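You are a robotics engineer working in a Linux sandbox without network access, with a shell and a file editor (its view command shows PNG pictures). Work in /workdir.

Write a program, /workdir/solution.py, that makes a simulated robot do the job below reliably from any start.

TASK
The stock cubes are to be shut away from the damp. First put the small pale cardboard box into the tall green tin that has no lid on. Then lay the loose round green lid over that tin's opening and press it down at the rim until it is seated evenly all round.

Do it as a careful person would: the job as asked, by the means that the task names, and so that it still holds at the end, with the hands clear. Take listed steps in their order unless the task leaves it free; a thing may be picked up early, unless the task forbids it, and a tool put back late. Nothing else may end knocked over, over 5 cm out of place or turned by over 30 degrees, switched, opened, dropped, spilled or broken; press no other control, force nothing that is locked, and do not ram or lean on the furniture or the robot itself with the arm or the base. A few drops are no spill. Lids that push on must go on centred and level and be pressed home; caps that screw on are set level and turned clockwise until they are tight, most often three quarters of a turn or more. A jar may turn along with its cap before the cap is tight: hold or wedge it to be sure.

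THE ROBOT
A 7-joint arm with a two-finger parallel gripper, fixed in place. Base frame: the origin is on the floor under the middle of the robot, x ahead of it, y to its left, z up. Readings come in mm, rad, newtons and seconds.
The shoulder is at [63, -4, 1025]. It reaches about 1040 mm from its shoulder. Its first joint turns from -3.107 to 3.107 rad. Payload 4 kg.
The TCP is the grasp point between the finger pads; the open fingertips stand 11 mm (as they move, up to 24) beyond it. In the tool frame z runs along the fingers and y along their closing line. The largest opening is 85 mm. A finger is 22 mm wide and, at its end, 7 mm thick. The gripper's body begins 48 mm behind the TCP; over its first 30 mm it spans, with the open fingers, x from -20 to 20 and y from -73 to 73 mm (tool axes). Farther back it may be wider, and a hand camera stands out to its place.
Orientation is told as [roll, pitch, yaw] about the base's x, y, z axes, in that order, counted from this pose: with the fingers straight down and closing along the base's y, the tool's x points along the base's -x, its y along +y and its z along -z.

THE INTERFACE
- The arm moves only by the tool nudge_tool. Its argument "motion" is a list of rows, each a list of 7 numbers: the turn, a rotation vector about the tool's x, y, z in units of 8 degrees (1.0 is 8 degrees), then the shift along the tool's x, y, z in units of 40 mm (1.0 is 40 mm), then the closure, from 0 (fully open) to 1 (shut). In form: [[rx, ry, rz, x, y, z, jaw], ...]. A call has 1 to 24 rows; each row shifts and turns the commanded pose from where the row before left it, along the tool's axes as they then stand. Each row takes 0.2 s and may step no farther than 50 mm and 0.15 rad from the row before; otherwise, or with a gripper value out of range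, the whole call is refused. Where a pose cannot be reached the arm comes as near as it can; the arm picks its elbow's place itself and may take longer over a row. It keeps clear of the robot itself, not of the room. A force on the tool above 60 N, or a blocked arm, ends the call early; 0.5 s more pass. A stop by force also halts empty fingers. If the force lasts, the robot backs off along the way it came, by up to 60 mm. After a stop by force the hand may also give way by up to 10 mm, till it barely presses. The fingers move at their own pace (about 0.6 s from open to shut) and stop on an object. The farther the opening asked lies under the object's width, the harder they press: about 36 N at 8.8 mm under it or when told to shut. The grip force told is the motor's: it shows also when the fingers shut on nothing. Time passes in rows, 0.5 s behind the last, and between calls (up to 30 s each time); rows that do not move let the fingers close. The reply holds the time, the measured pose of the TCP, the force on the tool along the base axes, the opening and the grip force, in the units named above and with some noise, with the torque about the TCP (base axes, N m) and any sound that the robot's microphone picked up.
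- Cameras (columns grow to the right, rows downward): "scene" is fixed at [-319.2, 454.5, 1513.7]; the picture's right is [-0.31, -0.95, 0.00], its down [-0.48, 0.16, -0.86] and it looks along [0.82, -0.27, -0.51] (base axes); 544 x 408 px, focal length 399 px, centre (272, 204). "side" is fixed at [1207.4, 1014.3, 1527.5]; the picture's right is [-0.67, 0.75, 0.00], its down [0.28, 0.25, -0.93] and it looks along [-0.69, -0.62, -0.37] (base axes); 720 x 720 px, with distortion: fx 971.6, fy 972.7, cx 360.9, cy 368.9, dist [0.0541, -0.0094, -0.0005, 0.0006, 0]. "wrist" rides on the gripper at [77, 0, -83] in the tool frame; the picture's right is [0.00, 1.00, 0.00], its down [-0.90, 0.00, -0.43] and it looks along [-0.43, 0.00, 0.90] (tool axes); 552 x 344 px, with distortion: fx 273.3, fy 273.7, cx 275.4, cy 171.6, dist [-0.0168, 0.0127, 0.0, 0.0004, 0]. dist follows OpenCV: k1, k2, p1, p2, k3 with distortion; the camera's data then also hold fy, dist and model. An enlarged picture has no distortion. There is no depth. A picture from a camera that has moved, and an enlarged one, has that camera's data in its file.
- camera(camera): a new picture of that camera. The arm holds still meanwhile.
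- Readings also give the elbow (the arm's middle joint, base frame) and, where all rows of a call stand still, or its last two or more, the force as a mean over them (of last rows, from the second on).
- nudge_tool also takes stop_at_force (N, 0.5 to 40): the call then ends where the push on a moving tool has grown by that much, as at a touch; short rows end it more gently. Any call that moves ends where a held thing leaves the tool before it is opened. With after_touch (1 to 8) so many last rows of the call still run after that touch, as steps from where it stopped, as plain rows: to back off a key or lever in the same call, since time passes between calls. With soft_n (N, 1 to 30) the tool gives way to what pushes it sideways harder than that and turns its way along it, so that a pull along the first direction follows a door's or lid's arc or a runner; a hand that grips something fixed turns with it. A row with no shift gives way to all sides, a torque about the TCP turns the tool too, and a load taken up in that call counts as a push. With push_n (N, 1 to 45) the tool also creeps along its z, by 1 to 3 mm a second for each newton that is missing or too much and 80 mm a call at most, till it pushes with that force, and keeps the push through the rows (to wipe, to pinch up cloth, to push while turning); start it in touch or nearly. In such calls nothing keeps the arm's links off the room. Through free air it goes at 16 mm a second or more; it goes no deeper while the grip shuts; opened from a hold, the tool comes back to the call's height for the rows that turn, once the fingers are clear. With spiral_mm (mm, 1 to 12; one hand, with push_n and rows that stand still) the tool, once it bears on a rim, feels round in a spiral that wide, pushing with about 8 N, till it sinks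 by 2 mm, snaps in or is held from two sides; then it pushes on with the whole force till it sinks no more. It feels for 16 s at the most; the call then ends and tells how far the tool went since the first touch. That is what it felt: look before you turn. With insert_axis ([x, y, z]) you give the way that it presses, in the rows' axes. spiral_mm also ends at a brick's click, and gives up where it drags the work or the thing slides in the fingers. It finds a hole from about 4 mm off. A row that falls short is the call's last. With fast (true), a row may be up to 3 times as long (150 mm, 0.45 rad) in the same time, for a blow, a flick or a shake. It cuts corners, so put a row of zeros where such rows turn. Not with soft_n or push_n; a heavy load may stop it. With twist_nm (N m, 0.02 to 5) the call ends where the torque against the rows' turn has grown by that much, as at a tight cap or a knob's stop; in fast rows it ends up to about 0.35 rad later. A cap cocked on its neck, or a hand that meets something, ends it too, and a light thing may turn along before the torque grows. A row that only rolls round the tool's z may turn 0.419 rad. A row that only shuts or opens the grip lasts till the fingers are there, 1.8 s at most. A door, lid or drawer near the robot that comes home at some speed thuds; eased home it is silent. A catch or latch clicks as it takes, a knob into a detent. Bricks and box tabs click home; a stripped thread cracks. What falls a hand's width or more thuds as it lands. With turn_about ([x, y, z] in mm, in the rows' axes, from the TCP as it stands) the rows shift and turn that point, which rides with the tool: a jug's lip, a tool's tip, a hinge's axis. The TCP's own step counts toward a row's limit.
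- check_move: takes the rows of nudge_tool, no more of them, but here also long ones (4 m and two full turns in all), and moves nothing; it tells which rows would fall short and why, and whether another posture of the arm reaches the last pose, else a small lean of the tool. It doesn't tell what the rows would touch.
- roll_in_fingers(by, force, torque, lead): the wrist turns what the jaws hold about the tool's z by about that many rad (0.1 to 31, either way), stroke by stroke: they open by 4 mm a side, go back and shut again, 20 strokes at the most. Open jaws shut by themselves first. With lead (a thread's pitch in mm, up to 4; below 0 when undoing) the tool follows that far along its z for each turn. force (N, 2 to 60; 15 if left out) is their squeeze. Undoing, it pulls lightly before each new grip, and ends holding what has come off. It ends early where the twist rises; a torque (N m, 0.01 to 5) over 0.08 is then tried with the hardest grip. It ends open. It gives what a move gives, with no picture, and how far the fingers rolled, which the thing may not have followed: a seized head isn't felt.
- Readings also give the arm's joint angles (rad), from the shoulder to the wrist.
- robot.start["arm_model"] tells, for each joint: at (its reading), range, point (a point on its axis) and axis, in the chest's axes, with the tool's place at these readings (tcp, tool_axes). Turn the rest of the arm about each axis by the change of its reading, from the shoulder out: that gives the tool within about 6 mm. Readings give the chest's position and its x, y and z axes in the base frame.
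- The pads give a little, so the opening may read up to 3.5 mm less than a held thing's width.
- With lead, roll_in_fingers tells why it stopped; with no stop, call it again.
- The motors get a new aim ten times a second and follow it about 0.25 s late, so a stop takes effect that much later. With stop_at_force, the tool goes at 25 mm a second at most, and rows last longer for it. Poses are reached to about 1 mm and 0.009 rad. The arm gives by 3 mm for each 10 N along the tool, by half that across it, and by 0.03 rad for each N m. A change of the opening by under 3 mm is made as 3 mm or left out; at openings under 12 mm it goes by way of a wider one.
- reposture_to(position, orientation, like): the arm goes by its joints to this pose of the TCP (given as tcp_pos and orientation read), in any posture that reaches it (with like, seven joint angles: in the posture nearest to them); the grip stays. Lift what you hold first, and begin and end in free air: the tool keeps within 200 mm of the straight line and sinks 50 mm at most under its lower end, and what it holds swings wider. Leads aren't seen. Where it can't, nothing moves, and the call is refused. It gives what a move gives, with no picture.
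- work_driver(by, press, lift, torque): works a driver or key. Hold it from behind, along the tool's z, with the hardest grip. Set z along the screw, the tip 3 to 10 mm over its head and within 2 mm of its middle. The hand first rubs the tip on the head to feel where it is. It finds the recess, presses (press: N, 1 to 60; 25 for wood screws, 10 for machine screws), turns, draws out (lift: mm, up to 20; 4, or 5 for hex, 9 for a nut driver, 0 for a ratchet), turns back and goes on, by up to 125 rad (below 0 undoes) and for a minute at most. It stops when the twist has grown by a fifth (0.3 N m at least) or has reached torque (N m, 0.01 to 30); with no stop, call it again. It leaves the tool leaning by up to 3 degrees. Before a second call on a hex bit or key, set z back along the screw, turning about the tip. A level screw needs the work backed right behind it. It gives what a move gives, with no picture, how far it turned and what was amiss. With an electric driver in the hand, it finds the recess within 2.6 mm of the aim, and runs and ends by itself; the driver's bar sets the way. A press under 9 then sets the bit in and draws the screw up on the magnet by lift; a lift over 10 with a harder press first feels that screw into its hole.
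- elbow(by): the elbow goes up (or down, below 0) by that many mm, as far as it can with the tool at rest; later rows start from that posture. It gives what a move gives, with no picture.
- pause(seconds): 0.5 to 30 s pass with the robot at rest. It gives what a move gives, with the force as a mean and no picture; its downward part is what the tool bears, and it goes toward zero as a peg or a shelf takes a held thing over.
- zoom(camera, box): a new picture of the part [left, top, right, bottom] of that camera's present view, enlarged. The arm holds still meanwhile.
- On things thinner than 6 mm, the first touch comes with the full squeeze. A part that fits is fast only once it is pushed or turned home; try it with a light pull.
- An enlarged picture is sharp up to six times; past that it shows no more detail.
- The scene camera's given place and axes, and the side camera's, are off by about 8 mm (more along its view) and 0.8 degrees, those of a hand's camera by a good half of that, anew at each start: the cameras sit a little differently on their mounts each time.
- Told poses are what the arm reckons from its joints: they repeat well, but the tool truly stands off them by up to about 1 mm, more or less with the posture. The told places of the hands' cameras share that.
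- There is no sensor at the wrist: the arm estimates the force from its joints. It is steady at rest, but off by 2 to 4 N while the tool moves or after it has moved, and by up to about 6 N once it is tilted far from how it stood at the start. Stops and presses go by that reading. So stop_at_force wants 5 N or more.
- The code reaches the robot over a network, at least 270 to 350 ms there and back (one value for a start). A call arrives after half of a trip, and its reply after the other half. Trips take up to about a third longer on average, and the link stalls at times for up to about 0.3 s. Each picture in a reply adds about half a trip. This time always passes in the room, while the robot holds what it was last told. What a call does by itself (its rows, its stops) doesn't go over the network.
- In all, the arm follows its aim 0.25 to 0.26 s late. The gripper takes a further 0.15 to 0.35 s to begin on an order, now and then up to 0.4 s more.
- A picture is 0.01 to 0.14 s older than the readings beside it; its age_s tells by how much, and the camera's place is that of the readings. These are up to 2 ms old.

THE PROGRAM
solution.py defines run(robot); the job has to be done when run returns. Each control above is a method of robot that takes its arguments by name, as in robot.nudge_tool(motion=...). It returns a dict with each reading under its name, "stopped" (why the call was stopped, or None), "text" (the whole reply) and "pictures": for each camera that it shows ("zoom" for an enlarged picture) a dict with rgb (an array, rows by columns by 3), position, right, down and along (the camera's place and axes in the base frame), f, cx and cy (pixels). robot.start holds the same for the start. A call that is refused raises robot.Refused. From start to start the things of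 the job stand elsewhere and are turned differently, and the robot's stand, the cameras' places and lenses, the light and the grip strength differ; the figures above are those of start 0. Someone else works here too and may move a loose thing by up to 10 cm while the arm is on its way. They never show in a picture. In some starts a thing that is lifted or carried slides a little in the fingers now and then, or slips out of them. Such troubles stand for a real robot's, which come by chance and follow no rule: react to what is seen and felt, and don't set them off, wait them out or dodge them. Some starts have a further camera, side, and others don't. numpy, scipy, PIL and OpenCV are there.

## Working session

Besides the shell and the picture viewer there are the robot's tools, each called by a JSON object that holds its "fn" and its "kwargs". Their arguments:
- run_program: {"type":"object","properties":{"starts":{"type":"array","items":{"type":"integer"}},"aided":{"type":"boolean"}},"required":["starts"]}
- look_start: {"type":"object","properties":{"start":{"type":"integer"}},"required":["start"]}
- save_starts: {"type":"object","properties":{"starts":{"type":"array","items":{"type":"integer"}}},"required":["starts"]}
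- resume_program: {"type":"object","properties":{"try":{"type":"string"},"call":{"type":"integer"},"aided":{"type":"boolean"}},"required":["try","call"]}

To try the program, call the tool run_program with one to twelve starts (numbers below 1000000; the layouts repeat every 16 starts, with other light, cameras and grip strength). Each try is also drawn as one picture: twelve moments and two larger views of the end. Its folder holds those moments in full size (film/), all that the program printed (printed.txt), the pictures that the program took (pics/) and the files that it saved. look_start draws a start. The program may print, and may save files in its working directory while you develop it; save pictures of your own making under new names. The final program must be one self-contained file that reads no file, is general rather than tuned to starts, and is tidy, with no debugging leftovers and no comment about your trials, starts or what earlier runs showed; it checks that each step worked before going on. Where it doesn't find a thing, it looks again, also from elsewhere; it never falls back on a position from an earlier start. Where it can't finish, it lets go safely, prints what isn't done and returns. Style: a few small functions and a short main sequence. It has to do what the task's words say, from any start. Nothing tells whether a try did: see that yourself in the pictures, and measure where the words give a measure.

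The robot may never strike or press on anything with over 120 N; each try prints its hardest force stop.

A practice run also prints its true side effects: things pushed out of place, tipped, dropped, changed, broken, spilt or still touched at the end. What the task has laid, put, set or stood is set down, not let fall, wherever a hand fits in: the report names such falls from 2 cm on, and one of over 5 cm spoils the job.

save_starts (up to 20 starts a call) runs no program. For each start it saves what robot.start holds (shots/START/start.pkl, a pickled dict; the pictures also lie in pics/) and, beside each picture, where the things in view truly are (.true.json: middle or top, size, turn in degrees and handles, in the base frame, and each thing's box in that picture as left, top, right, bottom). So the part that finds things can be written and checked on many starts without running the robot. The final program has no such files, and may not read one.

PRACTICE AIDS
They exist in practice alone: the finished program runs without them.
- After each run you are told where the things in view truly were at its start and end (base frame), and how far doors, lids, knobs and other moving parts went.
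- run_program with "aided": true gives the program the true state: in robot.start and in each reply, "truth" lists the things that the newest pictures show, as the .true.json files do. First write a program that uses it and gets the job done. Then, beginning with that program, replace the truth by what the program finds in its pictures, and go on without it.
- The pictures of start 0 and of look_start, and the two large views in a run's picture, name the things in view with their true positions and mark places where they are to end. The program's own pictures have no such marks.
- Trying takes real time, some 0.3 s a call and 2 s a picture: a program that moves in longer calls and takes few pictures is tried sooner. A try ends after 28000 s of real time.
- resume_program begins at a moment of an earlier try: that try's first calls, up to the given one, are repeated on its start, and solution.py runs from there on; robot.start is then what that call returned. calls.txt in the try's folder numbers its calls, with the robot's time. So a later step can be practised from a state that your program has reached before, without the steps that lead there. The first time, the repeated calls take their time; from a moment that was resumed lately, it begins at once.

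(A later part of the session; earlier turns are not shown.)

```bash
cd /workdir && grep -v "poise/move" runs/116_start5160/log.txt | cut -c1-260 | head -120
```

```text
1 277.3 persist/shut_tin/lid_on/look_down/grip nudge {'motion': 5} [438.8, 290.1, 1167.5] [0.002, -0.001, -1.105] F [0.0, -1.2, -2.9] gap 85.3 0.2 J [0.5, 0.4, -0.3, 0.9, 0.1, 1.8, 1.3]  
2 278.7 persist/shut_tin/lid_on/look_down/aim/travel/move nudge {'motion': 3} [490.6, 308.9, 1235.2] [0.152, 0.002, -0.941] F [-0.4, -1.3, -2.1] gap 85.3 0.1 J [0.5, 0.5, -0.3, 0.6, 0.2, 1.9, 1.5]  
3 persist/shut_tin/lid_on/look_down/look camera {'camera': 'wrist'}  [('tin', [507.0, 331.0, 894.0], -22.0, 0), ('lid', [507.0, 330.0, 1068.0], -138.0, 0)]
4 282.1 persist/shut_tin/seat_lid/grip nudge {'motion': 5} [490.5, 308.5, 1235.9] [0.154, 0.0, -0.941] F [-1.1, -1.5, -2.1] gap 0.0 32.3 J [0.5, 0.5, -0.3, 0.6, 0.2, 1.9, 1.5]  
8 292.4 persist/shut_tin/seat_lid/feel_top/touch nudge {'motion': 19, 'stop_at_force': 6} [466.9, 428.9, 1091.3] [0.005, 0.003, -2.737] F [-2.3, -0.9, -1.8] gap 0.0 32.3 J [0.8, 0.7, -0.0, 0.6, 0.0, 1.8, -0.4] stopped in row 15: the force on the tool changed b
9 294.8 persist/shut_tin/seat_lid/feel_top/push nudge {'motion': 8, 'push_n': 6, 'insert_axis': [-0.0029999955000020247, -0.004999956666803332, 0.9999830000856663]} [467.0, 428.9, 1091.2] [-0.002, 0.004, -2.737] F [-1.1, -0.1, 5.4] gap 0.0 29.3 J [0.8, 0.7, -0
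14 305.3 persist/shut_tin/seat_lid/feel_top/touch nudge {'motion': 19, 'stop_at_force': 6} [407.8, 282.0, 1091.5] [-0.005, -0.005, -1.166] F [-0.2, -1.5, -0.6] gap 0.0 32.4 J [0.4, 0.4, -0.4, 1.3, 0.1, 1.5, 1.2] stopped in row 14: the force on the tool changed
15 307.7 persist/shut_tin/seat_lid/feel_top/push nudge {'motion': 8, 'push_n': 6, 'insert_axis': [0.004999979166692708, 0.004999916667083332, 0.9999750002083326]} [407.7, 282.0, 1091.4] [0.003, -0.002, -1.166] F [-1.0, -2.8, 6.3] gap 0.0 29.8 J [0.4, 0.4, -0.4
19 317.6 persist/shut_tin/seat_lid/feel_top/touch nudge {'motion': 20, 'stop_at_force': 6} [553.9, 222.7, 1091.5] [0.003, 0.0, -2.733] F [1.1, -0.7, -3.7] gap 0.0 30.4 J [0.4, 0.6, -0.0, 0.9, 0.0, 1.6, -0.0] stopped in row 16: the force on the tool changed by 
20 320.0 persist/shut_tin/seat_lid/feel_top/push nudge {'motion': 8, 'push_n': 6, 'insert_axis': [1.0842021724855044e-19, -0.002999995500002025, 0.9999955000033749]} [553.9, 222.7, 1091.4] [0.002, 0.005, -2.733] F [0.5, -1.0, 6.4] gap 0.0 30.3 J [0.4, 0.6, -0.
25 330.8 persist/shut_tin/seat_lid/feel_top/touch nudge {'motion': 20, 'stop_at_force': 6} [608.9, 367.2, 1092.2] [0.206, 0.037, -1.166] F [-0.5, 0.2, -1.8] gap 0.0 32.1 J [0.5, 0.8, -0.3, 0.6, 0.2, 1.6, 1.3] stopped in row 16: the force on the tool changed by
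26 333.2 persist/shut_tin/seat_lid/feel_top/push nudge {'motion': 8, 'push_n': 6, 'insert_axis': [-0.036991558411180805, -0.20440612309641906, 0.9781869767314445]} [608.8, 367.0, 1092.0] [0.206, 0.035, -1.168] F [-1.2, -2.1, 6.6] gap 0.0 31.7 J [0.5, 0.8, -0.3
31 343.6 persist/shut_tin/seat_lid/ease_in/<genexpr>/rest_on nudge {'motion': 10} [492.9, 380.6, 1088.0] [0.003, 0.005, -2.817] F [0.8, -2.1, 6.3] gap 0.0 29.6 J [0.7, 0.7, -0.0, 0.7, 0.0, 1.7, -0.4]  
36 353.2 persist/shut_tin/seat_lid/ease_in/<genexpr>/rest_on nudge {'motion': 10} [457.1, 308.5, 1088.4] [0.011, -0.002, -1.253] F [0.1, 0.0, 5.6] gap 0.0 30.2 J [0.5, 0.5, -0.4, 1.1, 0.2, 1.6, 1.1]  
41 362.9 persist/shut_tin/seat_lid/ease_in/<genexpr>/rest_on nudge {'motion': 10} [528.7, 272.1, 1088.4] [-0.002, 0.007, -2.815] F [-1.6, -0.5, 4.4] gap 0.0 30.1 J [0.5, 0.6, -0.0, 0.9, 0.0, 1.6, -0.2]  
46 372.8 persist/shut_tin/seat_lid/ease_in/<genexpr>/rest_on nudge {'motion': 11} [564.4, 343.2, 1088.4] [0.039, 0.012, -1.253] F [0.3, 0.4, 6.2] gap 0.0 29.5 J [0.5, 0.8, -0.3, 0.6, 0.2, 1.8, 1.2]  
47 375.2 persist/shut_tin/seat_lid/press/push nudge {'motion': 8, 'push_n': 20, 'insert_axis': [-0.011999712002073597, -0.03898730699730227, 0.999167652000887]} [564.1, 343.0, 1088.2] [0.052, 0.014, -1.253] F [0.2, 0.3, 20.8] gap 0.0 30.2 J [0.5, 0.8, -0.3, 0.
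48 377.6 persist/shut_tin/seat_lid/press/push nudge {'motion': 8, 'push_n': 45, 'insert_axis': [-0.013999542671148514, -0.051971474880979765, 0.9985504386878483]} [563.7, 342.6, 1087.9] [0.077, 0.016, -1.253] F [-1.7, -0.6, 44.6] gap 0.0 29.8 J [0.5, 0.7, -0.3
49 380.0 persist/shut_tin/seat_lid/press/push nudge {'motion': 8, 'push_n': 5, 'insert_axis': [-0.01599931734207142, -0.07691408766655301, 0.9969093464117035]} [564.4, 343.3, 1088.4] [0.035, 0.01, -1.253] F [-1.3, -1.6, 5.5] gap 0.0 29.9 J [0.5, 0.8, -0.3, 0.6
50 381.8 persist/shut_tin/seat_lid/press/back_off nudge {'motion': 4} [563.6, 342.9, 1129.6] [0.033, 0.01, -1.253] F [-1.0, 2.0, -3.2] gap 0.0 31.9 J [0.6, 0.9, -0.3, 0.3, 0.2, 2.0, 1.2]  
54 390.9 persist/shut_tin/seat_lid/rest_on nudge {'motion': 10} [484.8, 403.5, 1096.1] [-0.005, 0.007, -2.815] F [0.4, 1.3, 5.9] gap 0.0 29.7 J [0.7, 0.7, -0.1, 0.7, 0.0, 1.8, -0.4]  
55 393.3 persist/shut_tin/seat_lid/press/push nudge {'motion': 8, 'push_n': 20, 'insert_axis': [-0.006999942833473392, 0.004999856667703329, 0.9999630004323312]} [484.8, 403.4, 1095.9] [-0.011, 0.012, -2.815] F [0.3, 0.9, 19.1] gap 0.0 30.2 J [0.7, 0.7, -0.1, 
56 395.7 persist/shut_tin/seat_lid/press/push nudge {'motion': 8, 'push_n': 33, 'insert_axis': [-0.011999712002073592, 0.01099898619348442, 0.9998675058299389]} [484.6, 403.2, 1095.8] [-0.017, 0.019, -2.815] F [0.6, 0.2, 33.9] gap 0.0 30.1 J [0.7, 0.7, -0.1, 0
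57 398.1 persist/shut_tin/seat_lid/press/push nudge {'motion': 8, 'push_n': 5, 'insert_axis': [-0.018998856853967315, 0.016996112918601158, 0.9996750349908217]} [484.9, 403.6, 1096.1] [-0.005, 0.002, -2.815] F [-0.2, 0.8, 5.0] gap 0.0 29.6 J [0.7, 0.7, -0.1, 0
58 399.7 persist/shut_tin/seat_lid/press/back_off nudge {'motion': 4} [485.2, 404.3, 1139.0] [0.002, -0.002, -2.815] F [-1.2, -0.1, -2.9] gap 0.0 31.9 J [0.7, 0.8, -0.1, 0.3, 0.0, 2.0, -0.4]  
   # TROUBLE the lid's rim does not lie firmly at its full depth all round
59 401.9 persist/let_go/let_go/release/grip nudge {'motion': 5} [485.2, 404.2, 1138.7] [0.002, -0.003, -2.817] F [-0.7, -0.1, -2.7] gap 11.9 0.1 J [0.7, 0.8, -0.1, 0.3, 0.0, 2.0, -0.4]  
60 403.0 persist/let_go/let_go/rise/move nudge {'motion': 1} [485.0, 404.4, 1167.9] [-0.045, 0.084, -2.817] F [0.2, 2.9, -2.1] gap 11.9 0.0 J [0.7, 0.7, -0.1, 0.4, 0.0, 1.9, -0.4]  
61 405.8 persist/shut_tin/lid_on/look_down/grip nudge {'motion': 5} [485.1, 404.4, 1167.9] [-0.045, 0.084, -2.817] F [0.2, 2.6, -3.1] gap 85.3 0.0 J [0.7, 0.7, -0.1, 0.4, 0.0, 1.9, -0.4]  
62 410.3 persist/shut_tin/lid_on/look_down/aim/travel/move nudge {'motion': 18} [493.2, 303.8, 1235.6] [0.164, -0.004, -0.946] F [0.8, -0.1, -3.3] gap 85.3 0.1 J [0.5, 0.5, -0.3, 0.6, 0.2, 1.9, 1.5]  
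63 persist/shut_tin/lid_on/look_down/look camera {'camera': 'wrist'}  [('tin', [507.0, 331.0, 894.0], -22.0, 0), ('lid', [507.0, 331.0, 1068.0], -138.0, 0)]
64 414.9 persist/shut_tin/take_lid/hover/travel/move nudge {'motion': 16} [469.7, 403.9, 1182.9] [-0.026, 0.093, -2.642] F [0.1, -1.1, -3.3] gap 85.3 0.0 J [0.8, 0.7, -0.1, 0.4, 0.1, 1.9, -0.3]  
65 417.3 persist/shut_tin/take_lid/pinch/grip nudge {'motion': 5} [469.8, 403.8, 1182.7] [-0.026, 0.093, -2.641] F [0.2, -0.9, -3.0] gap 28.4 0.1 J [0.8, 0.7, -0.1, 0.4, 0.1, 1.9, -0.3]  
66 418.7 persist/shut_tin/take_lid/pinch/move nudge {'motion': 2} [469.8, 404.1, 1112.9] [-0.005, 0.002, -2.632] F [-1.2, 2.0, -3.5] gap 28.4 0.1 J [0.7, 0.7, -0.1, 0.6, 0.1, 1.8, -0.3]  
67 422.3 persist/shut_tin/take_lid/pinch/touch nudge {'motion': 14, 'stop_at_force': 6} [469.8, 403.9, 1091.2] [-0.005, 0.002, -2.632] F [-0.9, -0.2, -2.4] gap 28.4 0.0 J [0.7, 0.7, -0.1, 0.7, 0.1, 1.7, -0.3]  
68 424.5 persist/shut_tin/take_lid/pinch/take/grip nudge {'motion': 5} [470.8, 402.6, 1092.0] [0.0, 0.002, -2.644] F [0.2, -1.9, -2.2] gap 7.2 39.4 J [0.7, 0.7, -0.1, 0.7, 0.1, 1.7, -0.3]  
69 429.5 persist/shut_tin/take_lid nudge {'motion': 21} [469.5, 403.7, 1153.6] [-0.006, 0.004, -2.632] F [-1.0, -0.4, -3.7] gap 6.7 39.9 J [0.8, 0.8, -0.1, 0.4, 0.1, 2.0, -0.3]  ['heard: pop']
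70 431.1 persist/shut_tin/take_lid/move nudge {'motion': 3} [469.4, 404.4, 1221.7] [-0.056, 0.196, -2.638] F [0.0, -0.2, -3.6] gap 6.7 39.3 J [0.8, 0.6, -0.1, 0.5, 0.1, 1.9, -0.3]  
71 432.3 persist/shut_tin/bring_over/move nudge {'motion': 2} [469.4, 401.0, 1221.6] [-0.049, 0.183, -2.634] F [-1.4, -0.5, -3.8] gap 6.7 39.4 J [0.8, 0.6, -0.1, 0.4, 0.1, 1.9, -0.3]  
72 436.3 persist/shut_tin/put_on/locate/aim/travel/move nudge {'motion': 16} [481.1, 292.4, 1227.2] [0.112, 0.002, -0.946] F [-1.0, -0.5, -2.9] gap 6.7 39.3 J [0.5, 0.5, -0.4, 0.6, 0.2, 1.9, 1.5]  
73 persist/shut_tin/put_on/locate/look camera {'camera': 'wrist'}  [('box', [467.0, 357.0, 760.0], 146.0, 0), ('tin', [507.0, 334.0, 894.0], -21.0, 0), ('lid', [547.0, 341.0, 1205.0], -39.0, 2)]
74 persist/shut_tin/put_on/look camera {'camera': 'wrist'}  [('box', [467.0, 357.0, 760.0], 146.0, 0), ('tin', [507.0, 334.0, 894.0], -21.0, 0), ('lid', [547.0, 341.0, 1205.0], -39.0, 2)]
75 439.2 persist/shut_tin/put_on/move nudge {'motion': 5} [443.3, 283.1, 1128.3] [0.119, 0.009, -0.93] F [0.1, 3.1, -3.2] gap 6.7 39.7 J [0.4, 0.3, -0.4, 1.2, 0.1, 1.5, 1.5]  
76 440.3 persist/shut_tin/put_on/move nudge {'motion': 1} [443.0, 283.8, 1106.6] [0.125, 0.012, -0.928] F [-0.3, 0.8, -3.1] gap 6.7 39.8 J [0.4, 0.3, -0.4, 1.3, 0.1, 1.4, 1.5]  
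77 443.8 persist/shut_tin/put_on/touch nudge {'motion': 14, 'stop_at_force': 6} [442.8, 283.4, 1092.7] [0.124, 0.013, -0.931] F [-0.5, 1.0, -1.2] gap 6.7 39.8 J [0.4, 0.3, -0.4, 1.3, 0.1, 1.4, 1.5] stopped in row 14: the force on the tool changed by as much as
78 446.1 persist/shut_tin/put_on/release/grip nudge {'motion': 5} [443.2, 283.9, 1093.6] [0.124, 0.013, -0.931] F [0.3, 1.4, 1.2] gap 18.8 0.1 J [0.4, 0.3, -0.4, 1.3, 0.1, 1.4, 1.5]  
79 447.1 persist/shut_tin/put_on/move nudge {'motion': 1} [442.6, 283.7, 1122.4] [0.124, 0.014, -0.93] F [0.7, 0.1, -2.0] gap 18.8 0.1 J [0.4, 0.3, -0.4, 1.3, 0.1, 1.5, 1.5]  
80 449.9 persist/shut_tin/lid_on/look_down/grip nudge {'motion': 5} [442.5, 283.8, 1122.1] [0.124, 0.012, -0.93] F [0.4, 0.0, -1.8] gap 85.3 0.0 J [0.4, 0.3, -0.4, 1.3, 0.1, 1.5, 1.5]  
81 451.1 persist/shut_tin/lid_on/look_down/aim/travel/rise/move nudge {'motion': 2} [442.1, 283.5, 1168.2] [0.124, 0.014, -0.93] F [-0.8, -1.0, -2.2] gap 85.3 0.0 J [0.4, 0.3, -0.4, 1.1, 0.1, 1.6, 1.5]  
82 452.6 persist/shut_tin/lid_on/look_down/aim/travel/move nudge {'motion': 3} [492.5, 312.7, 1235.9] [0.159, -0.002, -0.93] F [-1.6, -0.2, -1.3] gap 85.3 0.2 J [0.5, 0.5, -0.4, 0.5, 0.2, 1.9, 1.5]  
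83 persist/shut_tin/lid_on/look_down/look camera {'camera': 'wrist'}  [('tin', [507.0, 334.0, 894.0], -21.0, 0), ('lid', [507.0, 334.0, 1068.0], -37.0, 0)]
84 456.0 persist/shut_tin/seat_lid/grip nudge {'motion': 5} [492.5, 312.5, 1236.1] [0.159, -0.002, -0.93] F [-1.3, 0.1, -1.6] gap 0.0 31.3 J [0.5, 0.5, -0.4, 0.5, 0.2, 1.9, 1.5]  
88 466.3 persist/shut_tin/seat_lid/feel_top/touch nudge {'motion': 19, 'stop_at_force': 6} [461.1, 436.4, 1091.6] [-0.002, 0.005, -2.702] F [1.6, -0.4, -2.0] gap 0.0 29.3 J [0.8, 0.7, -0.1, 0.6, 0.1, 1.8, -0.4] stopped in row 15: the force on the tool changed 
89 468.7 persist/shut_tin/seat_lid/feel_top/push nudge {'motion': 8, 'push_n': 6, 'insert_axis': [-0.004999979166692708, 0.001999973666735683, 0.999985500051708]} [461.3, 436.5, 1091.5] [-0.005, 0.002, -2.702] F [1.1, -0.5, 6.0] gap 0.0 29.4 J [0.8, 0.7, -0.1,
96 481.7 persist/shut_tin/seat_lid/feel_top/touch nudge {'motion': 19, 'stop_at_force': 6} [407.5, 286.5, 1091.6] [-0.002, -0.002, -1.131] F [-0.1, -1.1, 0.0] gap 0.0 31.8 J [0.4, 0.4, -0.4, 1.3, 0.1, 1.5, 1.2] stopped in row 15: the force on the tool changed 
97 484.1 persist/shut_tin/seat_lid/feel_top/push nudge {'motion': 8, 'push_n': 6, 'insert_axis': [0.0019999986666669337, 0.0019999946666709335, 0.9999960000053334]} [407.3, 286.6, 1091.6] [0.004, -0.002, -1.131] F [-0.5, -1.7, 6.4] gap 0.0 30.0 J [0.4, 0.4, -0
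104 496.9 persist/shut_tin/seat_lid/feel_top/touch nudge {'motion': 19, 'stop_at_force': 6} [555.7, 233.2, 1091.4] [0.0, 0.003, -2.704] F [-0.2, -0.6, -0.5] gap 0.0 33.0 J [0.4, 0.6, -0.1, 0.9, 0.0, 1.7, -0.0] stopped in row 15: the force on the tool changed b
105 499.3 persist/shut_tin/seat_lid/feel_top/push nudge {'motion': 8, 'push_n': 6, 'insert_axis': [-0.0029999955000020247, 1.0842021724855044e-19, 0.9999955000033749]} [555.7, 233.2, 1091.4] [0.0, 0.009, -2.704] F [-0.1, -0.6, 6.3] gap 0.0 30.2 J [0.4, 0.6, -0
110 510.0 persist/shut_tin/seat_lid/feel_top/touch nudge {'motion': 19, 'stop_at_force': 6} [605.7, 377.8, 1092.2] [0.208, 0.035, -1.135] F [-2.1, -1.0, -1.6] gap 0.0 32.3 J [0.5, 0.8, -0.3, 0.6, 0.2, 1.6, 1.3] stopped in row 15: the force on the tool changed 
111 512.4 persist/shut_tin/seat_lid/feel_top/push nudge {'motion': 8, 'push_n': 6, 'insert_axis': [-0.03499285460433618, -0.20637695196612524, 0.9778466412601778]} [605.6, 377.8, 1092.0] [0.218, 0.033, -1.134] F [-1.9, -1.4, 5.5] gap 0.0 32.0 J [0.5, 0.8, -0.3
116 520.0 persist/shut_tin/seat_lid/ease_in/<genexpr>/rest_on nudge {'motion': 10} [565.1, 334.0, 1088.1] [0.025, 0.01, -1.571] F [-0.1, 0.1, 2.2] gap 0.0 30.1 J [0.5, 0.8, -0.2, 0.6, 0.2, 1.8, 0.9]  
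121 530.0 persist/shut_tin/seat_lid/ease_in/<genexpr>/rest_on nudge {'motion': 10} [509.3, 391.1, 1087.8] [0.0, 0.007, -3.141] F [0.3, 2.1, 7.4] gap 0.0 29.9 J [0.7, 0.7, -0.0, 0.6, 0.0, 1.8, -0.7]  
126 539.7 persist/shut_tin/seat_lid/ease_in/<genexpr>/rest_on nudge {'motion': 10} [452.0, 334.2, 1088.2] [0.006, 0.0, -1.571] F [-0.2, -0.2, 7.0] gap 0.0 29.9 J [0.5, 0.5, -0.3, 1.1, 0.2, 1.6, 0.8]  
131 549.3 persist/shut_tin/seat_lid/ease_in/<genexpr>/rest_on nudge {'motion': 10} [508.5, 277.4, 1087.9] [-0.003, 0.003, 3.14] F [0.2, 1.8, 6.5] gap 0.0 29.9 J [0.6, 0.5, 0.0, 1.0, -0.0, 1.6, -0.6]  
132 551.8 persist/shut_tin/seat_lid/press/push nudge {'motion': 8, 'push_n': 20, 'insert_axis': [-0.0029999955000020243, 0.0029999820000323994, 0.9999910000269999]} [508.6, 277.0, 1086.8] [-0.009, 0.01, 3.14] F [-0.8, 0.9, 19.3] gap 0.0 29.6 J [0.6, 0.5, 0.0, 
133 554.2 persist/shut_tin/seat_lid/press/push nudge {'motion': 8, 'push_n': 45, 'insert_axis': [-0.009999833334166663, 0.008999428510316983, 0.9999095027150088]} [508.4, 276.8, 1086.3] [-0.019, 0.021, 3.14] F [-2.8, -0.6, 44.5] gap 0.0 29.7 J [0.5, 0.5, 0.0, 
134 556.6 persist/shut_tin/seat_lid/press/push nudge {'motion': 8, 'push_n': 5, 'insert_axis': [-0.020998456534033816, 0.01899466775998361, 0.9995990533308223]} [508.8, 277.2, 1086.6] [-0.002, 0.004, 3.14] F [0.5, 1.2, 4.5] gap 0.0 29.7 J [0.6, 0.5, 0.0, 1.0, 
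135 558.2 persist/shut_tin/seat_lid/press/back_off nudge {'motion': 4} [508.5, 277.0, 1130.1] [-0.002, 0.004, 3.14] F [0.7, -0.1, -2.7] gap 0.0 32.1 J [0.6, 0.5, 0.0, 0.9, -0.0, 1.7, -0.6]  ['heard: snap']
139 567.3 persist/shut_tin/seat_lid/rest_on nudge {'motion': 11} [588.4, 332.9, 1094.9] [0.089, 0.059, -1.568] F [0.1, -0.9, 2.9] gap 0.0 32.2 J [0.5, 0.8, -0.3, 0.6, 0.2, 1.7, 0.9]  
140 569.7 persist/shut_tin/seat_lid/press/push nudge {'motion': 8, 'push_n': 20, 'insert_axis': [-0.058965776123875394, -0.08872789648120932, 0.9943090051046146]} [588.1, 332.8, 1094.7] [0.104, 0.065, -1.567] F [-0.2, -0.7, 19.7] gap 0.0 30.1 J [0.5, 0.7, -0.3
141 572.1 persist/shut_tin/seat_lid/press/push nudge {'motion': 8, 'push_n': 33, 'insert_axis': [-0.06495423883478262, -0.10359339706251208, 0.9924965264132883]} [587.8, 333.0, 1094.6] [0.117, 0.066, -1.569] F [-1.4, -1.5, 32.9] gap 0.0 29.8 J [0.5, 0.7, -0.3,
142 574.5 persist/shut_tin/seat_lid/press/push nudge {'motion': 8, 'push_n': 5, 'insert_axis': [-0.0659520944350225, -0.11647909440972506, 0.9910009797195581]} [588.3, 332.9, 1094.8] [0.091, 0.057, -1.569] F [-0.7, 0.1, 4.8] gap 0.0 32.7 J [0.5, 0.8, -0.3, 0.6
143 576.1 persist/shut_tin/seat_lid/press/back_off nudge {'motion': 4} [585.0, 329.9, 1137.1] [0.091, 0.057, -1.569] F [-0.8, 1.1, -3.8] gap 0.0 32.0 J [0.5, 0.8, -0.2, 0.4, 0.2, 1.9, 1.0]  
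147 584.9 persist/shut_tin/seat_lid/rest_on nudge {'motion': 10} [508.1, 415.8, 1094.4] [-0.042, 0.044, 3.14] F [0.1, 0.7, 5.8] gap 0.0 31.9 J [0.7, 0.8, -0.0, 0.6, 0.0, 1.7, -0.8]  
148 587.3 persist/shut_tin/seat_lid/press/push nudge {'motion': 8, 'push_n': 20, 'insert_axis': [-0.043985804040905185, 0.0419470155976743, 0.9981511393197545]} [507.9, 415.5, 1094.1] [-0.052, 0.051, 3.14] F [0.1, 0.5, 20.5] gap 0.0 30.0 J [0.7, 0.7, -0.0, 0.6
149 589.8 persist/shut_tin/seat_lid/press/push nudge {'motion': 8, 'push_n': 33, 'insert_axis': [-0.050977894375032376, 0.051908987624220436, 0.9973498439809961]} [507.8, 415.4, 1094.0] [-0.058, 0.056, 3.14] F [-0.2, -0.2, 32.9] gap 0.0 29.8 J [0.7, 0.7, -0.0,
150 592.2 persist/shut_tin/seat_lid/press/push nudge {'motion': 8, 'push_n': 5, 'insert_axis': [-0.05597073525575548, 0.057876617534121454, 0.9967535171434007]} [508.1, 415.8, 1094.3] [-0.038, 0.04, 3.14] F [0.2, 0.6, 5.5] gap 0.0 32.5 J [0.7, 0.8, -0.0, 0.6, 
151 593.8 persist/shut_tin/seat_lid/press/back_off nudge {'motion': 4} [505.6, 414.8, 1138.2] [-0.033, 0.04, 3.14] F [-0.6, 0.8, -2.2] gap 0.0 31.8 J [0.7, 0.8, -0.0, 0.3, 0.0, 2.0, -0.8]  
155 602.4 persist/shut_tin/seat_lid/rest_on nudge {'motion': 10} [426.4, 334.7, 1094.3] [-0.002, 0.005, -1.569] F [-0.9, 0.7, 0.6] gap 0.0 30.3 J [0.5, 0.5, -0.4, 1.1, 0.2, 1.6, 0.7]  
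156 604.8 persist/shut_tin/seat_lid/press/push nudge {'motion': 8, 'push_n': 20, 'insert_axis': [-0.004999979166692708, 0.001999973666735683, 0.9999855000517084]} [426.2, 334.7, 1094.1] [0.01, 0.009, -1.569] F [-1.3, -1.7, 20.5] gap 0.0 29.7 J [0.5, 0.5, -0.4,
157 607.2 persist/shut_tin/seat_lid/press/push nudge {'motion': 8, 'push_n': 33, 'insert_axis': [-0.008999878500492072, -0.009999428343650328, 0.9999095027150089]} [426.0, 334.6, 1094.0] [0.018, 0.014, -1.571] F [-1.6, -2.8, 32.6] gap 0.0 30.0 J [0.5, 0.5, -0.
158 609.6 persist/shut_tin/seat_lid/press/push nudge {'motion': 8, 'push_n': 5, 'insert_axis': [-0.013999542671148515, -0.017997264139810995, 0.9997400218499212]} [426.5, 334.9, 1094.2] [0.0, 0.002, -1.569] F [0.2, 0.2, 4.7] gap 0.0 30.1 J [0.5, 0.5, -0.3, 1.1
159 611.2 persist/shut_tin/seat_lid/press/back_off nudge {'motion': 4} [426.7, 334.8, 1137.8] [0.0, 0.002, -1.569] F [-1.2, 0.6, -3.3] gap 0.0 32.2 J [0.6, 0.5, -0.3, 1.0, 0.2, 1.7, 0.7]  
163 619.9 persist/shut_tin/seat_lid/rest_on nudge {'motion': 10} [508.5, 252.1, 1094.3] [0.0, 0.004, 3.142] F [-0.1, -0.6, 4.4] gap 0.0 30.2 J [0.5, 0.5, -0.0, 1.0, 0.0, 1.6, -0.5]  
164 622.3 persist/shut_tin/seat_lid/press/push nudge {'motion': 8, 'push_n': 20, 'insert_axis': [-0.003999989333341867, 0.0, 0.9999920000106667]} [508.4, 251.9, 1094.2] [-0.007, 0.009, -3.142] F [-0.1, -0.7, 19.2] gap 0.0 30.6 J [0.5, 0.5, -0.0, 1.1, 0.0, 1.6,
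165 624.7 persist/shut_tin/seat_lid/press/push nudge {'motion': 8, 'push_n': 33, 'insert_axis': [-0.008999878500492072, 0.006999659337702241, 0.999935001365655]} [508.3, 251.8, 1094.2] [-0.01, 0.014, -3.142] F [-1.7, -1.9, 32.4] gap 0.0 29.9 J [0.5, 0.5, -0.0,
166 627.1 persist/shut_tin/seat_lid/press/push nudge {'motion': 8, 'push_n': 5, 'insert_axis': [-0.013999542671148512, 0.009998853366506213, 0.9998520069172008]} [508.5, 252.1, 1094.3] [0.0, 0.004, 3.141] F [-0.4, -0.8, 4.8] gap 0.0 30.1 J [0.5, 0.5, -0.0, 1.0
167 628.7 persist/shut_tin/seat_lid/press/back_off nudge {'motion': 4} [507.9, 251.6, 1138.1] [0.0, 0.004, 3.141] F [0.6, 1.1, -2.7] gap 0.0 31.9 J [0.5, 0.5, -0.0, 0.9, 0.0, 1.7, -0.5]  
168 629.8 persist/shut_tin/seat_lid/rise/move nudge {'motion': 1} [508.8, 251.9, 1167.0] [0.0, 0.004, 3.141] F [0.2, 0.8, -3.9] gap 0.0 32.1 J [0.5, 0.5, 0.0, 0.8, 0.0, 1.9, -0.5]  
```

```bash
cd /workdir && grep -n -v "poise/move" runs/114_start5160/log.txt | cut -c1-260 | sed -n 45,110p; cat runs/116_start5160/printed.txt | tail -20
```

```text
45:45 88.7 persist/shut_tin/take_lid/close_in/hover/travel/move nudge {'motion': 15} [289.9, 609.1, 1169.0] [-0.197, 0.201, -2.705] F [-2.1, -0.7, -0.5] gap 85.3 0.0 J [1.2, 0.7, 0.0, 0.4, -0.0, 1.7, -0.7]  
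46:46 91.4 persist/shut_tin/take_lid/close_in/hover/travel/move nudge {'motion': 9} [289.4, 609.3, 836.2] [0.005, 0.0, -2.677] F [-0.7, -0.6, -1.7] gap 85.3 0.0 J [1.2, 1.0, 0.1, 0.9, -0.0, 1.2, -0.7]  
47:47 persist/shut_tin/take_lid/close_in/look camera {'camera': 'wrist'}  [('box', [468.0, 353.0, 760.0], 145.0, 0), ('tin', [507.0, 330.0, 894.0], -22.0, 0), ('lid', [325.0, 537.0, 724.0], 135.0, 0)]
48:48 94.5 persist/shut_tin/take_lid/pinch/grip nudge {'motion': 5} [289.6, 609.3, 836.0] [0.005, 0.002, -2.677] F [-1.1, -0.7, -0.9] gap 27.5 0.1 J [1.2, 1.0, 0.1, 0.9, -0.0, 1.2, -0.7]  
49:49 95.7 persist/shut_tin/take_lid/pinch/move nudge {'motion': 2} [289.3, 612.2, 766.6] [-0.005, -0.002, -2.675] F [0.1, -0.2, -1.9] gap 27.5 0.0 J [1.2, 1.1, 0.0, 1.0, -0.1, 1.1, -0.7]  
50:50 99.3 persist/shut_tin/take_lid/pinch/touch nudge {'motion': 14, 'stop_at_force': 6} [289.0, 612.3, 747.0] [-0.005, -0.002, -2.677] F [-0.8, 0.8, -2.4] gap 27.5 0.1 J [1.2, 1.1, 0.0, 1.0, -0.1, 1.1, -0.7]  
51:51 101.5 persist/shut_tin/take_lid/pinch/take/grip nudge {'motion': 5} [289.0, 612.3, 747.1] [-0.003, -0.002, -2.677] F [-0.8, 0.4, -2.5] gap 7.2 40.4 J [1.2, 1.1, 0.0, 1.0, -0.1, 1.1, -0.7]  
52:52 103.1 persist/shut_tin/take_lid/move nudge {'motion': 4} [288.8, 612.2, 821.8] [-0.005, -0.002, -2.677] F [0.4, 0.3, -4.0] gap 7.2 40.0 J [1.2, 1.0, 0.0, 0.9, -0.0, 1.2, -0.7]  
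53:53 104.2 persist/shut_tin/bring_over/move nudge {'motion': 1} [288.2, 613.9, 820.9] [0.005, -0.001, -2.677] F [-0.2, 0.4, -4.9] gap 7.2 39.7 J [1.2, 1.0, 0.1, 0.9, -0.0, 1.2, -0.7]  
54:54 108.4 persist/shut_tin/bring_over/move nudge {'motion': 17} [287.5, 611.4, 1223.3] [-0.297, 0.295, -2.723] F [-2.0, 0.3, -5.5] gap 7.2 39.6 J [1.2, 0.6, 0.0, 0.5, -0.0, 1.6, -0.7]  
55:55 111.7 persist/shut_tin/bring_over/move nudge {'motion': 12} [474.1, 403.8, 1226.0] [-0.059, 0.201, -2.682] F [0.2, 0.8, -2.1] gap 7.2 39.9 J [0.8, 0.6, 0.0, 0.4, -0.0, 1.9, -0.3]  
56:56 115.7 persist/shut_tin/put_on/locate/aim/travel/move nudge {'motion': 16} [482.3, 293.5, 1225.4] [0.105, 0.002, -0.948] F [-0.7, 1.4, -3.0] gap 7.2 39.4 J [0.5, 0.5, -0.2, 0.6, 0.1, 1.9, 1.5]  
57:57 persist/shut_tin/put_on/locate/look camera {'camera': 'wrist'}  [('box', [468.0, 353.0, 760.0], 145.0, 0), ('tin', [507.0, 330.0, 894.0], -22.0, 0), ('lid', [551.0, 337.0, 1204.0], -129.0, 1)]
58:58 persist/shut_tin/put_on/look camera {'camera': 'wrist'}  [('box', [468.0, 353.0, 760.0], 145.0, 0), ('tin', [507.0, 330.0, 894.0], -22.0, 0), ('lid', [550.0, 338.0, 1205.0], -129.0, 1)]
59:59 118.6 persist/shut_tin/put_on/move nudge {'motion': 5} [440.1, 283.4, 1126.2] [0.131, 0.016, -0.932] F [0.2, -1.4, -3.3] gap 7.2 40.0 J [0.5, 0.3, -0.2, 1.3, 0.1, 1.5, 1.5]  
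60:60 119.6 persist/shut_tin/put_on/move nudge {'motion': 1} [440.9, 284.4, 1104.9] [0.134, 0.009, -0.932] F [0.2, -0.1, -3.2] gap 7.2 39.8 J [0.5, 0.3, -0.2, 1.3, 0.1, 1.4, 1.5]  
61:61 122.8 persist/shut_tin/put_on/touch nudge {'motion': 14, 'stop_at_force': 6} [440.5, 284.6, 1092.6] [0.133, 0.009, -0.932] F [-0.3, 0.8, -1.4] gap 6.7 39.6 J [0.5, 0.3, -0.2, 1.4, 0.1, 1.4, 1.5] stopped in row 12: the force on the tool changed by as much
62:62 125.0 persist/shut_tin/put_on/release/grip nudge {'motion': 5} [441.1, 284.6, 1093.5] [0.133, 0.007, -0.932] F [-0.1, 1.2, -0.1] gap 18.8 0.1 J [0.5, 0.3, -0.2, 1.4, 0.1, 1.4, 1.5]  
63:63 126.0 persist/shut_tin/put_on/move nudge {'motion': 1} [440.9, 284.8, 1123.0] [0.133, 0.009, -0.932] F [0.1, 0.2, -2.0] gap 18.8 0.0 J [0.5, 0.3, -0.2, 1.3, 0.1, 1.4, 1.5]  
64:64 128.6 persist/shut_tin/lid_on/look_down/grip nudge {'motion': 5} [441.0, 285.0, 1122.7] [0.133, 0.009, -0.932] F [0.7, -0.6, -1.2] gap 85.3 0.1 J [0.5, 0.3, -0.2, 1.3, 0.1, 1.4, 1.5]  
65:65 129.8 persist/shut_tin/lid_on/look_down/aim/travel/rise/move nudge {'motion': 2} [441.1, 284.7, 1167.4] [0.133, 0.009, -0.932] F [-0.7, -0.2, -3.5] gap 85.3 0.0 J [0.5, 0.3, -0.2, 1.1, 0.1, 1.6, 1.5]  
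66:66 131.3 persist/shut_tin/lid_on/look_down/aim/travel/move nudge {'motion': 3} [492.2, 308.5, 1234.9] [0.156, 0.002, -0.932] F [-0.7, 0.6, -2.1] gap 85.3 0.1 J [0.5, 0.5, -0.2, 0.6, 0.1, 1.9, 1.5]  
67:67 persist/shut_tin/lid_on/look_down/look camera {'camera': 'wrist'}  [('box', [468.0, 353.0, 760.0], 145.0, 0), ('tin', [507.0, 330.0, 894.0], -22.0, 0), ('lid', [509.0, 330.0, 1070.0], -129.0, 1)]
68:68 134.7 persist/shut_tin/seat_lid/seat_lid/grip nudge {'motion': 5} [492.1, 308.5, 1235.9] [0.157, 0.0, -0.932] F [-1.5, 0.4, -1.9] gap 0.0 32.2 J [0.5, 0.5, -0.2, 0.6, 0.1, 1.9, 1.5]  
72:72 145.0 persist/shut_tin/seat_lid/seat_lid/feel_top/touch nudge {'motion': 19, 'stop_at_force': 6} [468.3, 429.9, 1091.5] [-0.002, 0.0, -2.742] F [-1.2, -1.1, -3.3] gap 0.0 32.3 J [0.8, 0.7, 0.1, 0.6, -0.0, 1.8, -0.4] stopped in row 16: the force on the to
73:73 147.4 persist/shut_tin/seat_lid/seat_lid/feel_top/push nudge {'motion': 8, 'push_n': 6, 'insert_axis': [5.421010862427522e-20, 0.0019999986666669337, 0.9999980000006669]} [468.2, 429.7, 1091.5] [-0.007, 0.007, -2.742] F [-0.5, -0.5, 6.7] gap 0.0 30.2 J [
78:78 158.1 persist/shut_tin/seat_lid/seat_lid/feel_top/touch nudge {'motion': 19, 'stop_at_force': 6} [409.2, 282.5, 1091.6] [-0.001, 0.0, -1.166] F [-0.9, 0.2, -1.3] gap 0.0 32.7 J [0.5, 0.3, -0.3, 1.3, 0.1, 1.5, 1.2] stopped in row 15: the force on the tool
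79:79 160.5 persist/shut_tin/seat_lid/seat_lid/feel_top/push nudge {'motion': 8, 'push_n': 6, 'insert_axis': [-5.421010862427522e-20, 0.0009999998333333417, 0.9999995000000419]} [409.1, 282.6, 1091.6] [0.004, 0.0, -1.166] F [-1.4, -0.3, 5.1] gap 0.0 30.0 J [0.
84:84 171.3 persist/shut_tin/seat_lid/seat_lid/feel_top/touch nudge {'motion': 19, 'stop_at_force': 6} [556.3, 224.1, 1091.5] [0.002, 0.004, -2.738] F [-2.1, -0.3, -2.8] gap 0.0 29.6 J [0.5, 0.6, 0.1, 0.9, -0.0, 1.6, 0.0] stopped in row 15: the force on the to
85:85 173.7 persist/shut_tin/seat_lid/seat_lid/feel_top/push nudge {'motion': 8, 'push_n': 6, 'insert_axis': [-0.003999989333341866, -0.001999982666698933, 0.9999900000273333]} [556.2, 224.0, 1091.5] [0.002, 0.008, -2.739] F [-2.4, -0.5, 5.7] gap 0.0 29.8 J [0
90:90 184.7 persist/shut_tin/seat_lid/seat_lid/feel_top/touch nudge {'motion': 20, 'stop_at_force': 6} [611.6, 366.6, 1092.1] [0.199, 0.038, -1.164] F [0.9, 1.1, -1.9] gap 0.0 32.1 J [0.5, 0.8, -0.2, 0.6, 0.2, 1.6, 1.3] stopped in row 16: the force on the tool
91:91 187.2 persist/shut_tin/seat_lid/seat_lid/feel_top/push nudge {'motion': 8, 'push_n': 6, 'insert_axis': [-0.03799085532693704, -0.19754645064328394, 0.9795570911130033]} [611.4, 366.6, 1091.9] [0.208, 0.037, -1.164] F [1.1, 1.3, 5.6] gap 0.0 32.3 J [0.5, 
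96:96 196.7 persist/shut_tin/seat_lid/seat_lid/ease_in/rest_on nudge {'motion': 10} [488.1, 378.2, 1087.9] [-0.001, 0.004, -2.679] F [-0.6, -1.9, 5.2] gap 0.0 29.5 J [0.7, 0.7, 0.0, 0.8, -0.0, 1.7, -0.2]  
97:97 199.1 persist/shut_tin/seat_lid/seat_lid/press/push nudge {'motion': 8, 'push_n': 20, 'insert_axis': [-0.003999989333341867, 0.000999991833345342, 0.9999915000147086]} [488.1, 377.9, 1087.4] [-0.005, 0.016, -2.679] F [-0.4, -1.5, 19.6] gap 0.0 29.7 J [0.
98:98 201.5 persist/shut_tin/seat_lid/seat_lid/press/push nudge {'motion': 8, 'push_n': 45, 'insert_axis': [-0.015999317342071415, 0.004999339183012532, 0.9998595043566478]} [487.9, 377.7, 1087.2] [-0.011, 0.028, -2.679] F [-1.3, -2.9, 44.1] gap 0.0 30.2 J [0.
99:99 203.9 persist/shut_tin/seat_lid/seat_lid/press/push nudge {'motion': 8, 'push_n': 5, 'insert_axis': [-0.02799634147675039, 0.010995466536671186, 0.9995475499342482]} [488.3, 378.1, 1087.8] [-0.002, 0.003, -2.679] F [0.9, -0.7, 5.0] gap 0.0 29.3 J [0.7, 0
100:100 205.7 persist/shut_tin/seat_lid/seat_lid/press/back_off nudge {'motion': 4} [488.5, 378.2, 1130.4] [0.003, 0.0, -2.681] F [2.0, -0.7, -1.0] gap 0.0 32.4 J [0.7, 0.7, 0.0, 0.6, -0.0, 1.9, -0.3]  
104:104 212.2 persist/shut_tin/seat_lid/seat_lid/rest_on nudge {'motion': 10} [549.9, 253.4, 1094.2] [0.003, 0.002, -2.679] F [0.5, -1.2, 3.1] gap 0.0 32.5 J [0.5, 0.6, 0.0, 0.9, -0.0, 1.7, -0.0]  
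105:105 214.7 persist/shut_tin/seat_lid/seat_lid/press/push nudge {'motion': 8, 'push_n': 20, 'insert_axis': [-0.0019999986666669337, -0.0029999895000130256, 0.9999935000130418]} [549.7, 253.2, 1092.0] [0.002, 0.011, -2.677] F [-0.4, -1.2, 19.1] gap 0.0 31.8 J
106:106 217.1 persist/shut_tin/seat_lid/seat_lid/press/push nudge {'motion': 8, 'push_n': 33, 'insert_axis': [-0.010999778168008753, -0.0019998776679676774, 0.9999375007317047]} [549.5, 253.1, 1091.6] [0.004, 0.018, -2.677] F [-1.1, -1.7, 32.2] gap 0.0 30.0 J 
107:107 219.5 persist/shut_tin/seat_lid/seat_lid/press/push nudge {'motion': 8, 'push_n': 5, 'insert_axis': [-0.017999028015746276, -0.003999341352565629, 0.9998300056805824]} [549.9, 253.3, 1091.5] [0.004, 0.002, -2.679] F [-0.4, -2.2, 4.8] gap 0.0 30.3 J [0.
108:108 221.1 persist/shut_tin/seat_lid/seat_lid/press/back_off nudge {'motion': 4} [549.5, 253.2, 1134.5] [0.004, -0.002, -2.679] F [0.1, 0.2, -2.9] gap 0.0 32.1 J [0.5, 0.6, 0.0, 0.7, -0.0, 1.8, -0.0]  
112:112 229.8 persist/shut_tin/seat_lid/seat_lid/rest_on nudge {'motion': 10} [584.0, 361.6, 1094.9] [0.129, 0.018, -1.106] F [1.6, -1.4, 2.1] gap 0.0 31.7 J [0.5, 0.8, -0.2, 0.6, 0.2, 1.7, 1.4]  
113:113 232.2 persist/shut_tin/seat_lid/seat_lid/press/push nudge {'motion': 8, 'push_n': 20, 'insert_axis': [-0.017999028015746266, -0.12862167654924675, 0.9915303824453132]} [583.7, 361.4, 1094.5] [0.147, 0.019, -1.107] F [0.1, -2.7, 19.7] gap 0.0 32.0 J [0.
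114:114 234.6 persist/shut_tin/seat_lid/seat_lid/press/push nudge {'motion': 8, 'push_n': 33, 'insert_axis': [-0.0189988568539673, -0.14644471397070713, 0.9890363942688258]} [583.3, 360.8, 1094.0] [0.162, 0.021, -1.106] F [-1.2, -3.5, 33.1] gap 0.0 32.2 J [0.5
115:115 237.0 persist/shut_tin/seat_lid/seat_lid/press/push nudge {'motion': 8, 'push_n': 5, 'insert_axis': [-0.020998456534033823, -0.1612567775741397, 0.9866890677967365]} [584.1, 361.2, 1094.5] [0.133, 0.017, -1.107] F [1.2, -2.0, 4.6] gap 0.0 32.2 J [0.5, 
116:116 238.6 persist/shut_tin/seat_lid/seat_lid/press/back_off nudge {'motion': 4} [579.5, 357.7, 1134.3] [0.123, 0.019, -1.107] F [-1.2, 0.8, -1.0] gap 0.0 31.8 J [0.6, 0.8, -0.2, 0.3, 0.2, 1.9, 1.4]  
120:120 247.2 persist/shut_tin/seat_lid/seat_lid/rest_on nudge {'motion': 10} [475.9, 399.6, 1098.2] [-0.005, 0.005, -2.672] F [-1.3, -0.1, 9.0] gap 0.0 32.1 J [0.8, 0.7, 0.0, 0.7, -0.0, 1.7, -0.3]  
121:121 249.7 persist/shut_tin/seat_lid/seat_lid/press/push nudge {'motion': 8, 'push_n': 20, 'insert_axis': [-0.004999979166692708, 0.004999916667083331, 0.9999750002083325]} [475.6, 399.5, 1097.2] [-0.009, 0.014, -2.672] F [-1.8, -0.7, 19.4] gap 0.0 31.9 J [
122:122 252.1 persist/shut_tin/seat_lid/seat_lid/press/push nudge {'motion': 8, 'push_n': 33, 'insert_axis': [-0.013999542671148512, 0.008998996526804737, 0.9998615058429389]} [477.0, 397.2, 1092.9] [-0.012, 0.026, -2.676] F [0.9, -3.1, 33.3] gap 0.0 31.7 J [0
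123:123 254.5 persist/shut_tin/seat_lid/seat_lid/press/push nudge {'motion': 8, 'push_n': 5, 'insert_axis': [-0.025997070765676537, 0.011995656327894257, 0.9995900442385705]} [477.3, 397.7, 1093.1] [0.002, 0.005, -2.676] F [0.2, -4.0, 5.0] gap 0.0 31.8 J [0.8,
124:124 256.1 persist/shut_tin/seat_lid/seat_lid/press/back_off nudge {'motion': 4} [476.3, 399.4, 1135.9] [-0.002, -0.002, -2.677] F [-0.5, 1.4, -3.1] gap 0.0 32.1 J [0.8, 0.7, 0.0, 0.5, -0.0, 1.9, -0.3]  
128:128 264.8 persist/shut_tin/seat_lid/seat_lid/rest_on nudge {'motion': 10} [439.2, 290.2, 1095.6] [0.002, 0.0, -1.105] F [-1.7, -1.7, 4.3] gap 0.0 30.1 J [0.5, 0.4, -0.3, 1.2, 0.1, 1.6, 1.3]  
129:129 267.2 persist/shut_tin/seat_lid/seat_lid/press/push nudge {'motion': 8, 'push_n': 20, 'insert_axis': [1.0842021724855044e-19, -0.0019999986666669337, 0.9999980000006667]} [440.0, 290.8, 1094.3] [0.012, 0.0, -1.105] F [-1.8, -1.8, 19.6] gap 0.0 29.6 J [
130:130 269.6 persist/shut_tin/seat_lid/seat_lid/press/push nudge {'motion': 8, 'push_n': 33, 'insert_axis': [0.0, -0.011999712002073592, 0.9999280008639959]} [439.8, 290.7, 1094.2] [0.021, 0.0, -1.105] F [-2.4, -2.8, 32.9] gap 0.0 29.6 J [0.5, 0.4, -0.3, 1.2,
131:131 272.1 persist/shut_tin/seat_lid/seat_lid/press/push nudge {'motion': 8, 'push_n': 5, 'insert_axis': [0.0, -0.02099845653403382, 0.9997795081032559]} [439.8, 290.5, 1094.7] [0.002, -0.002, -1.105] F [-0.6, 0.0, 5.1] gap 0.0 29.6 J [0.5, 0.4, -0.3, 1.2, 
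132:132 273.7 persist/shut_tin/seat_lid/seat_lid/press/back_off nudge {'motion': 4} [439.7, 290.2, 1139.3] [0.004, -0.002, -1.105] F [0.0, 1.4, -4.2] gap 0.0 32.2 J [0.5, 0.4, -0.3, 1.0, 0.1, 1.7, 1.3]  
133:133 274.7 persist/shut_tin/seat_lid/seat_lid/rise/move nudge {'motion': 1} [439.1, 289.9, 1167.2] [0.002, -0.002, -1.105] F [0.4, -1.3, -3.0] gap 0.0 32.5 J [0.5, 0.4, -0.3, 0.9, 0.1, 1.8, 1.3]  
The box is in the tin, and the lid is seated all round.
```

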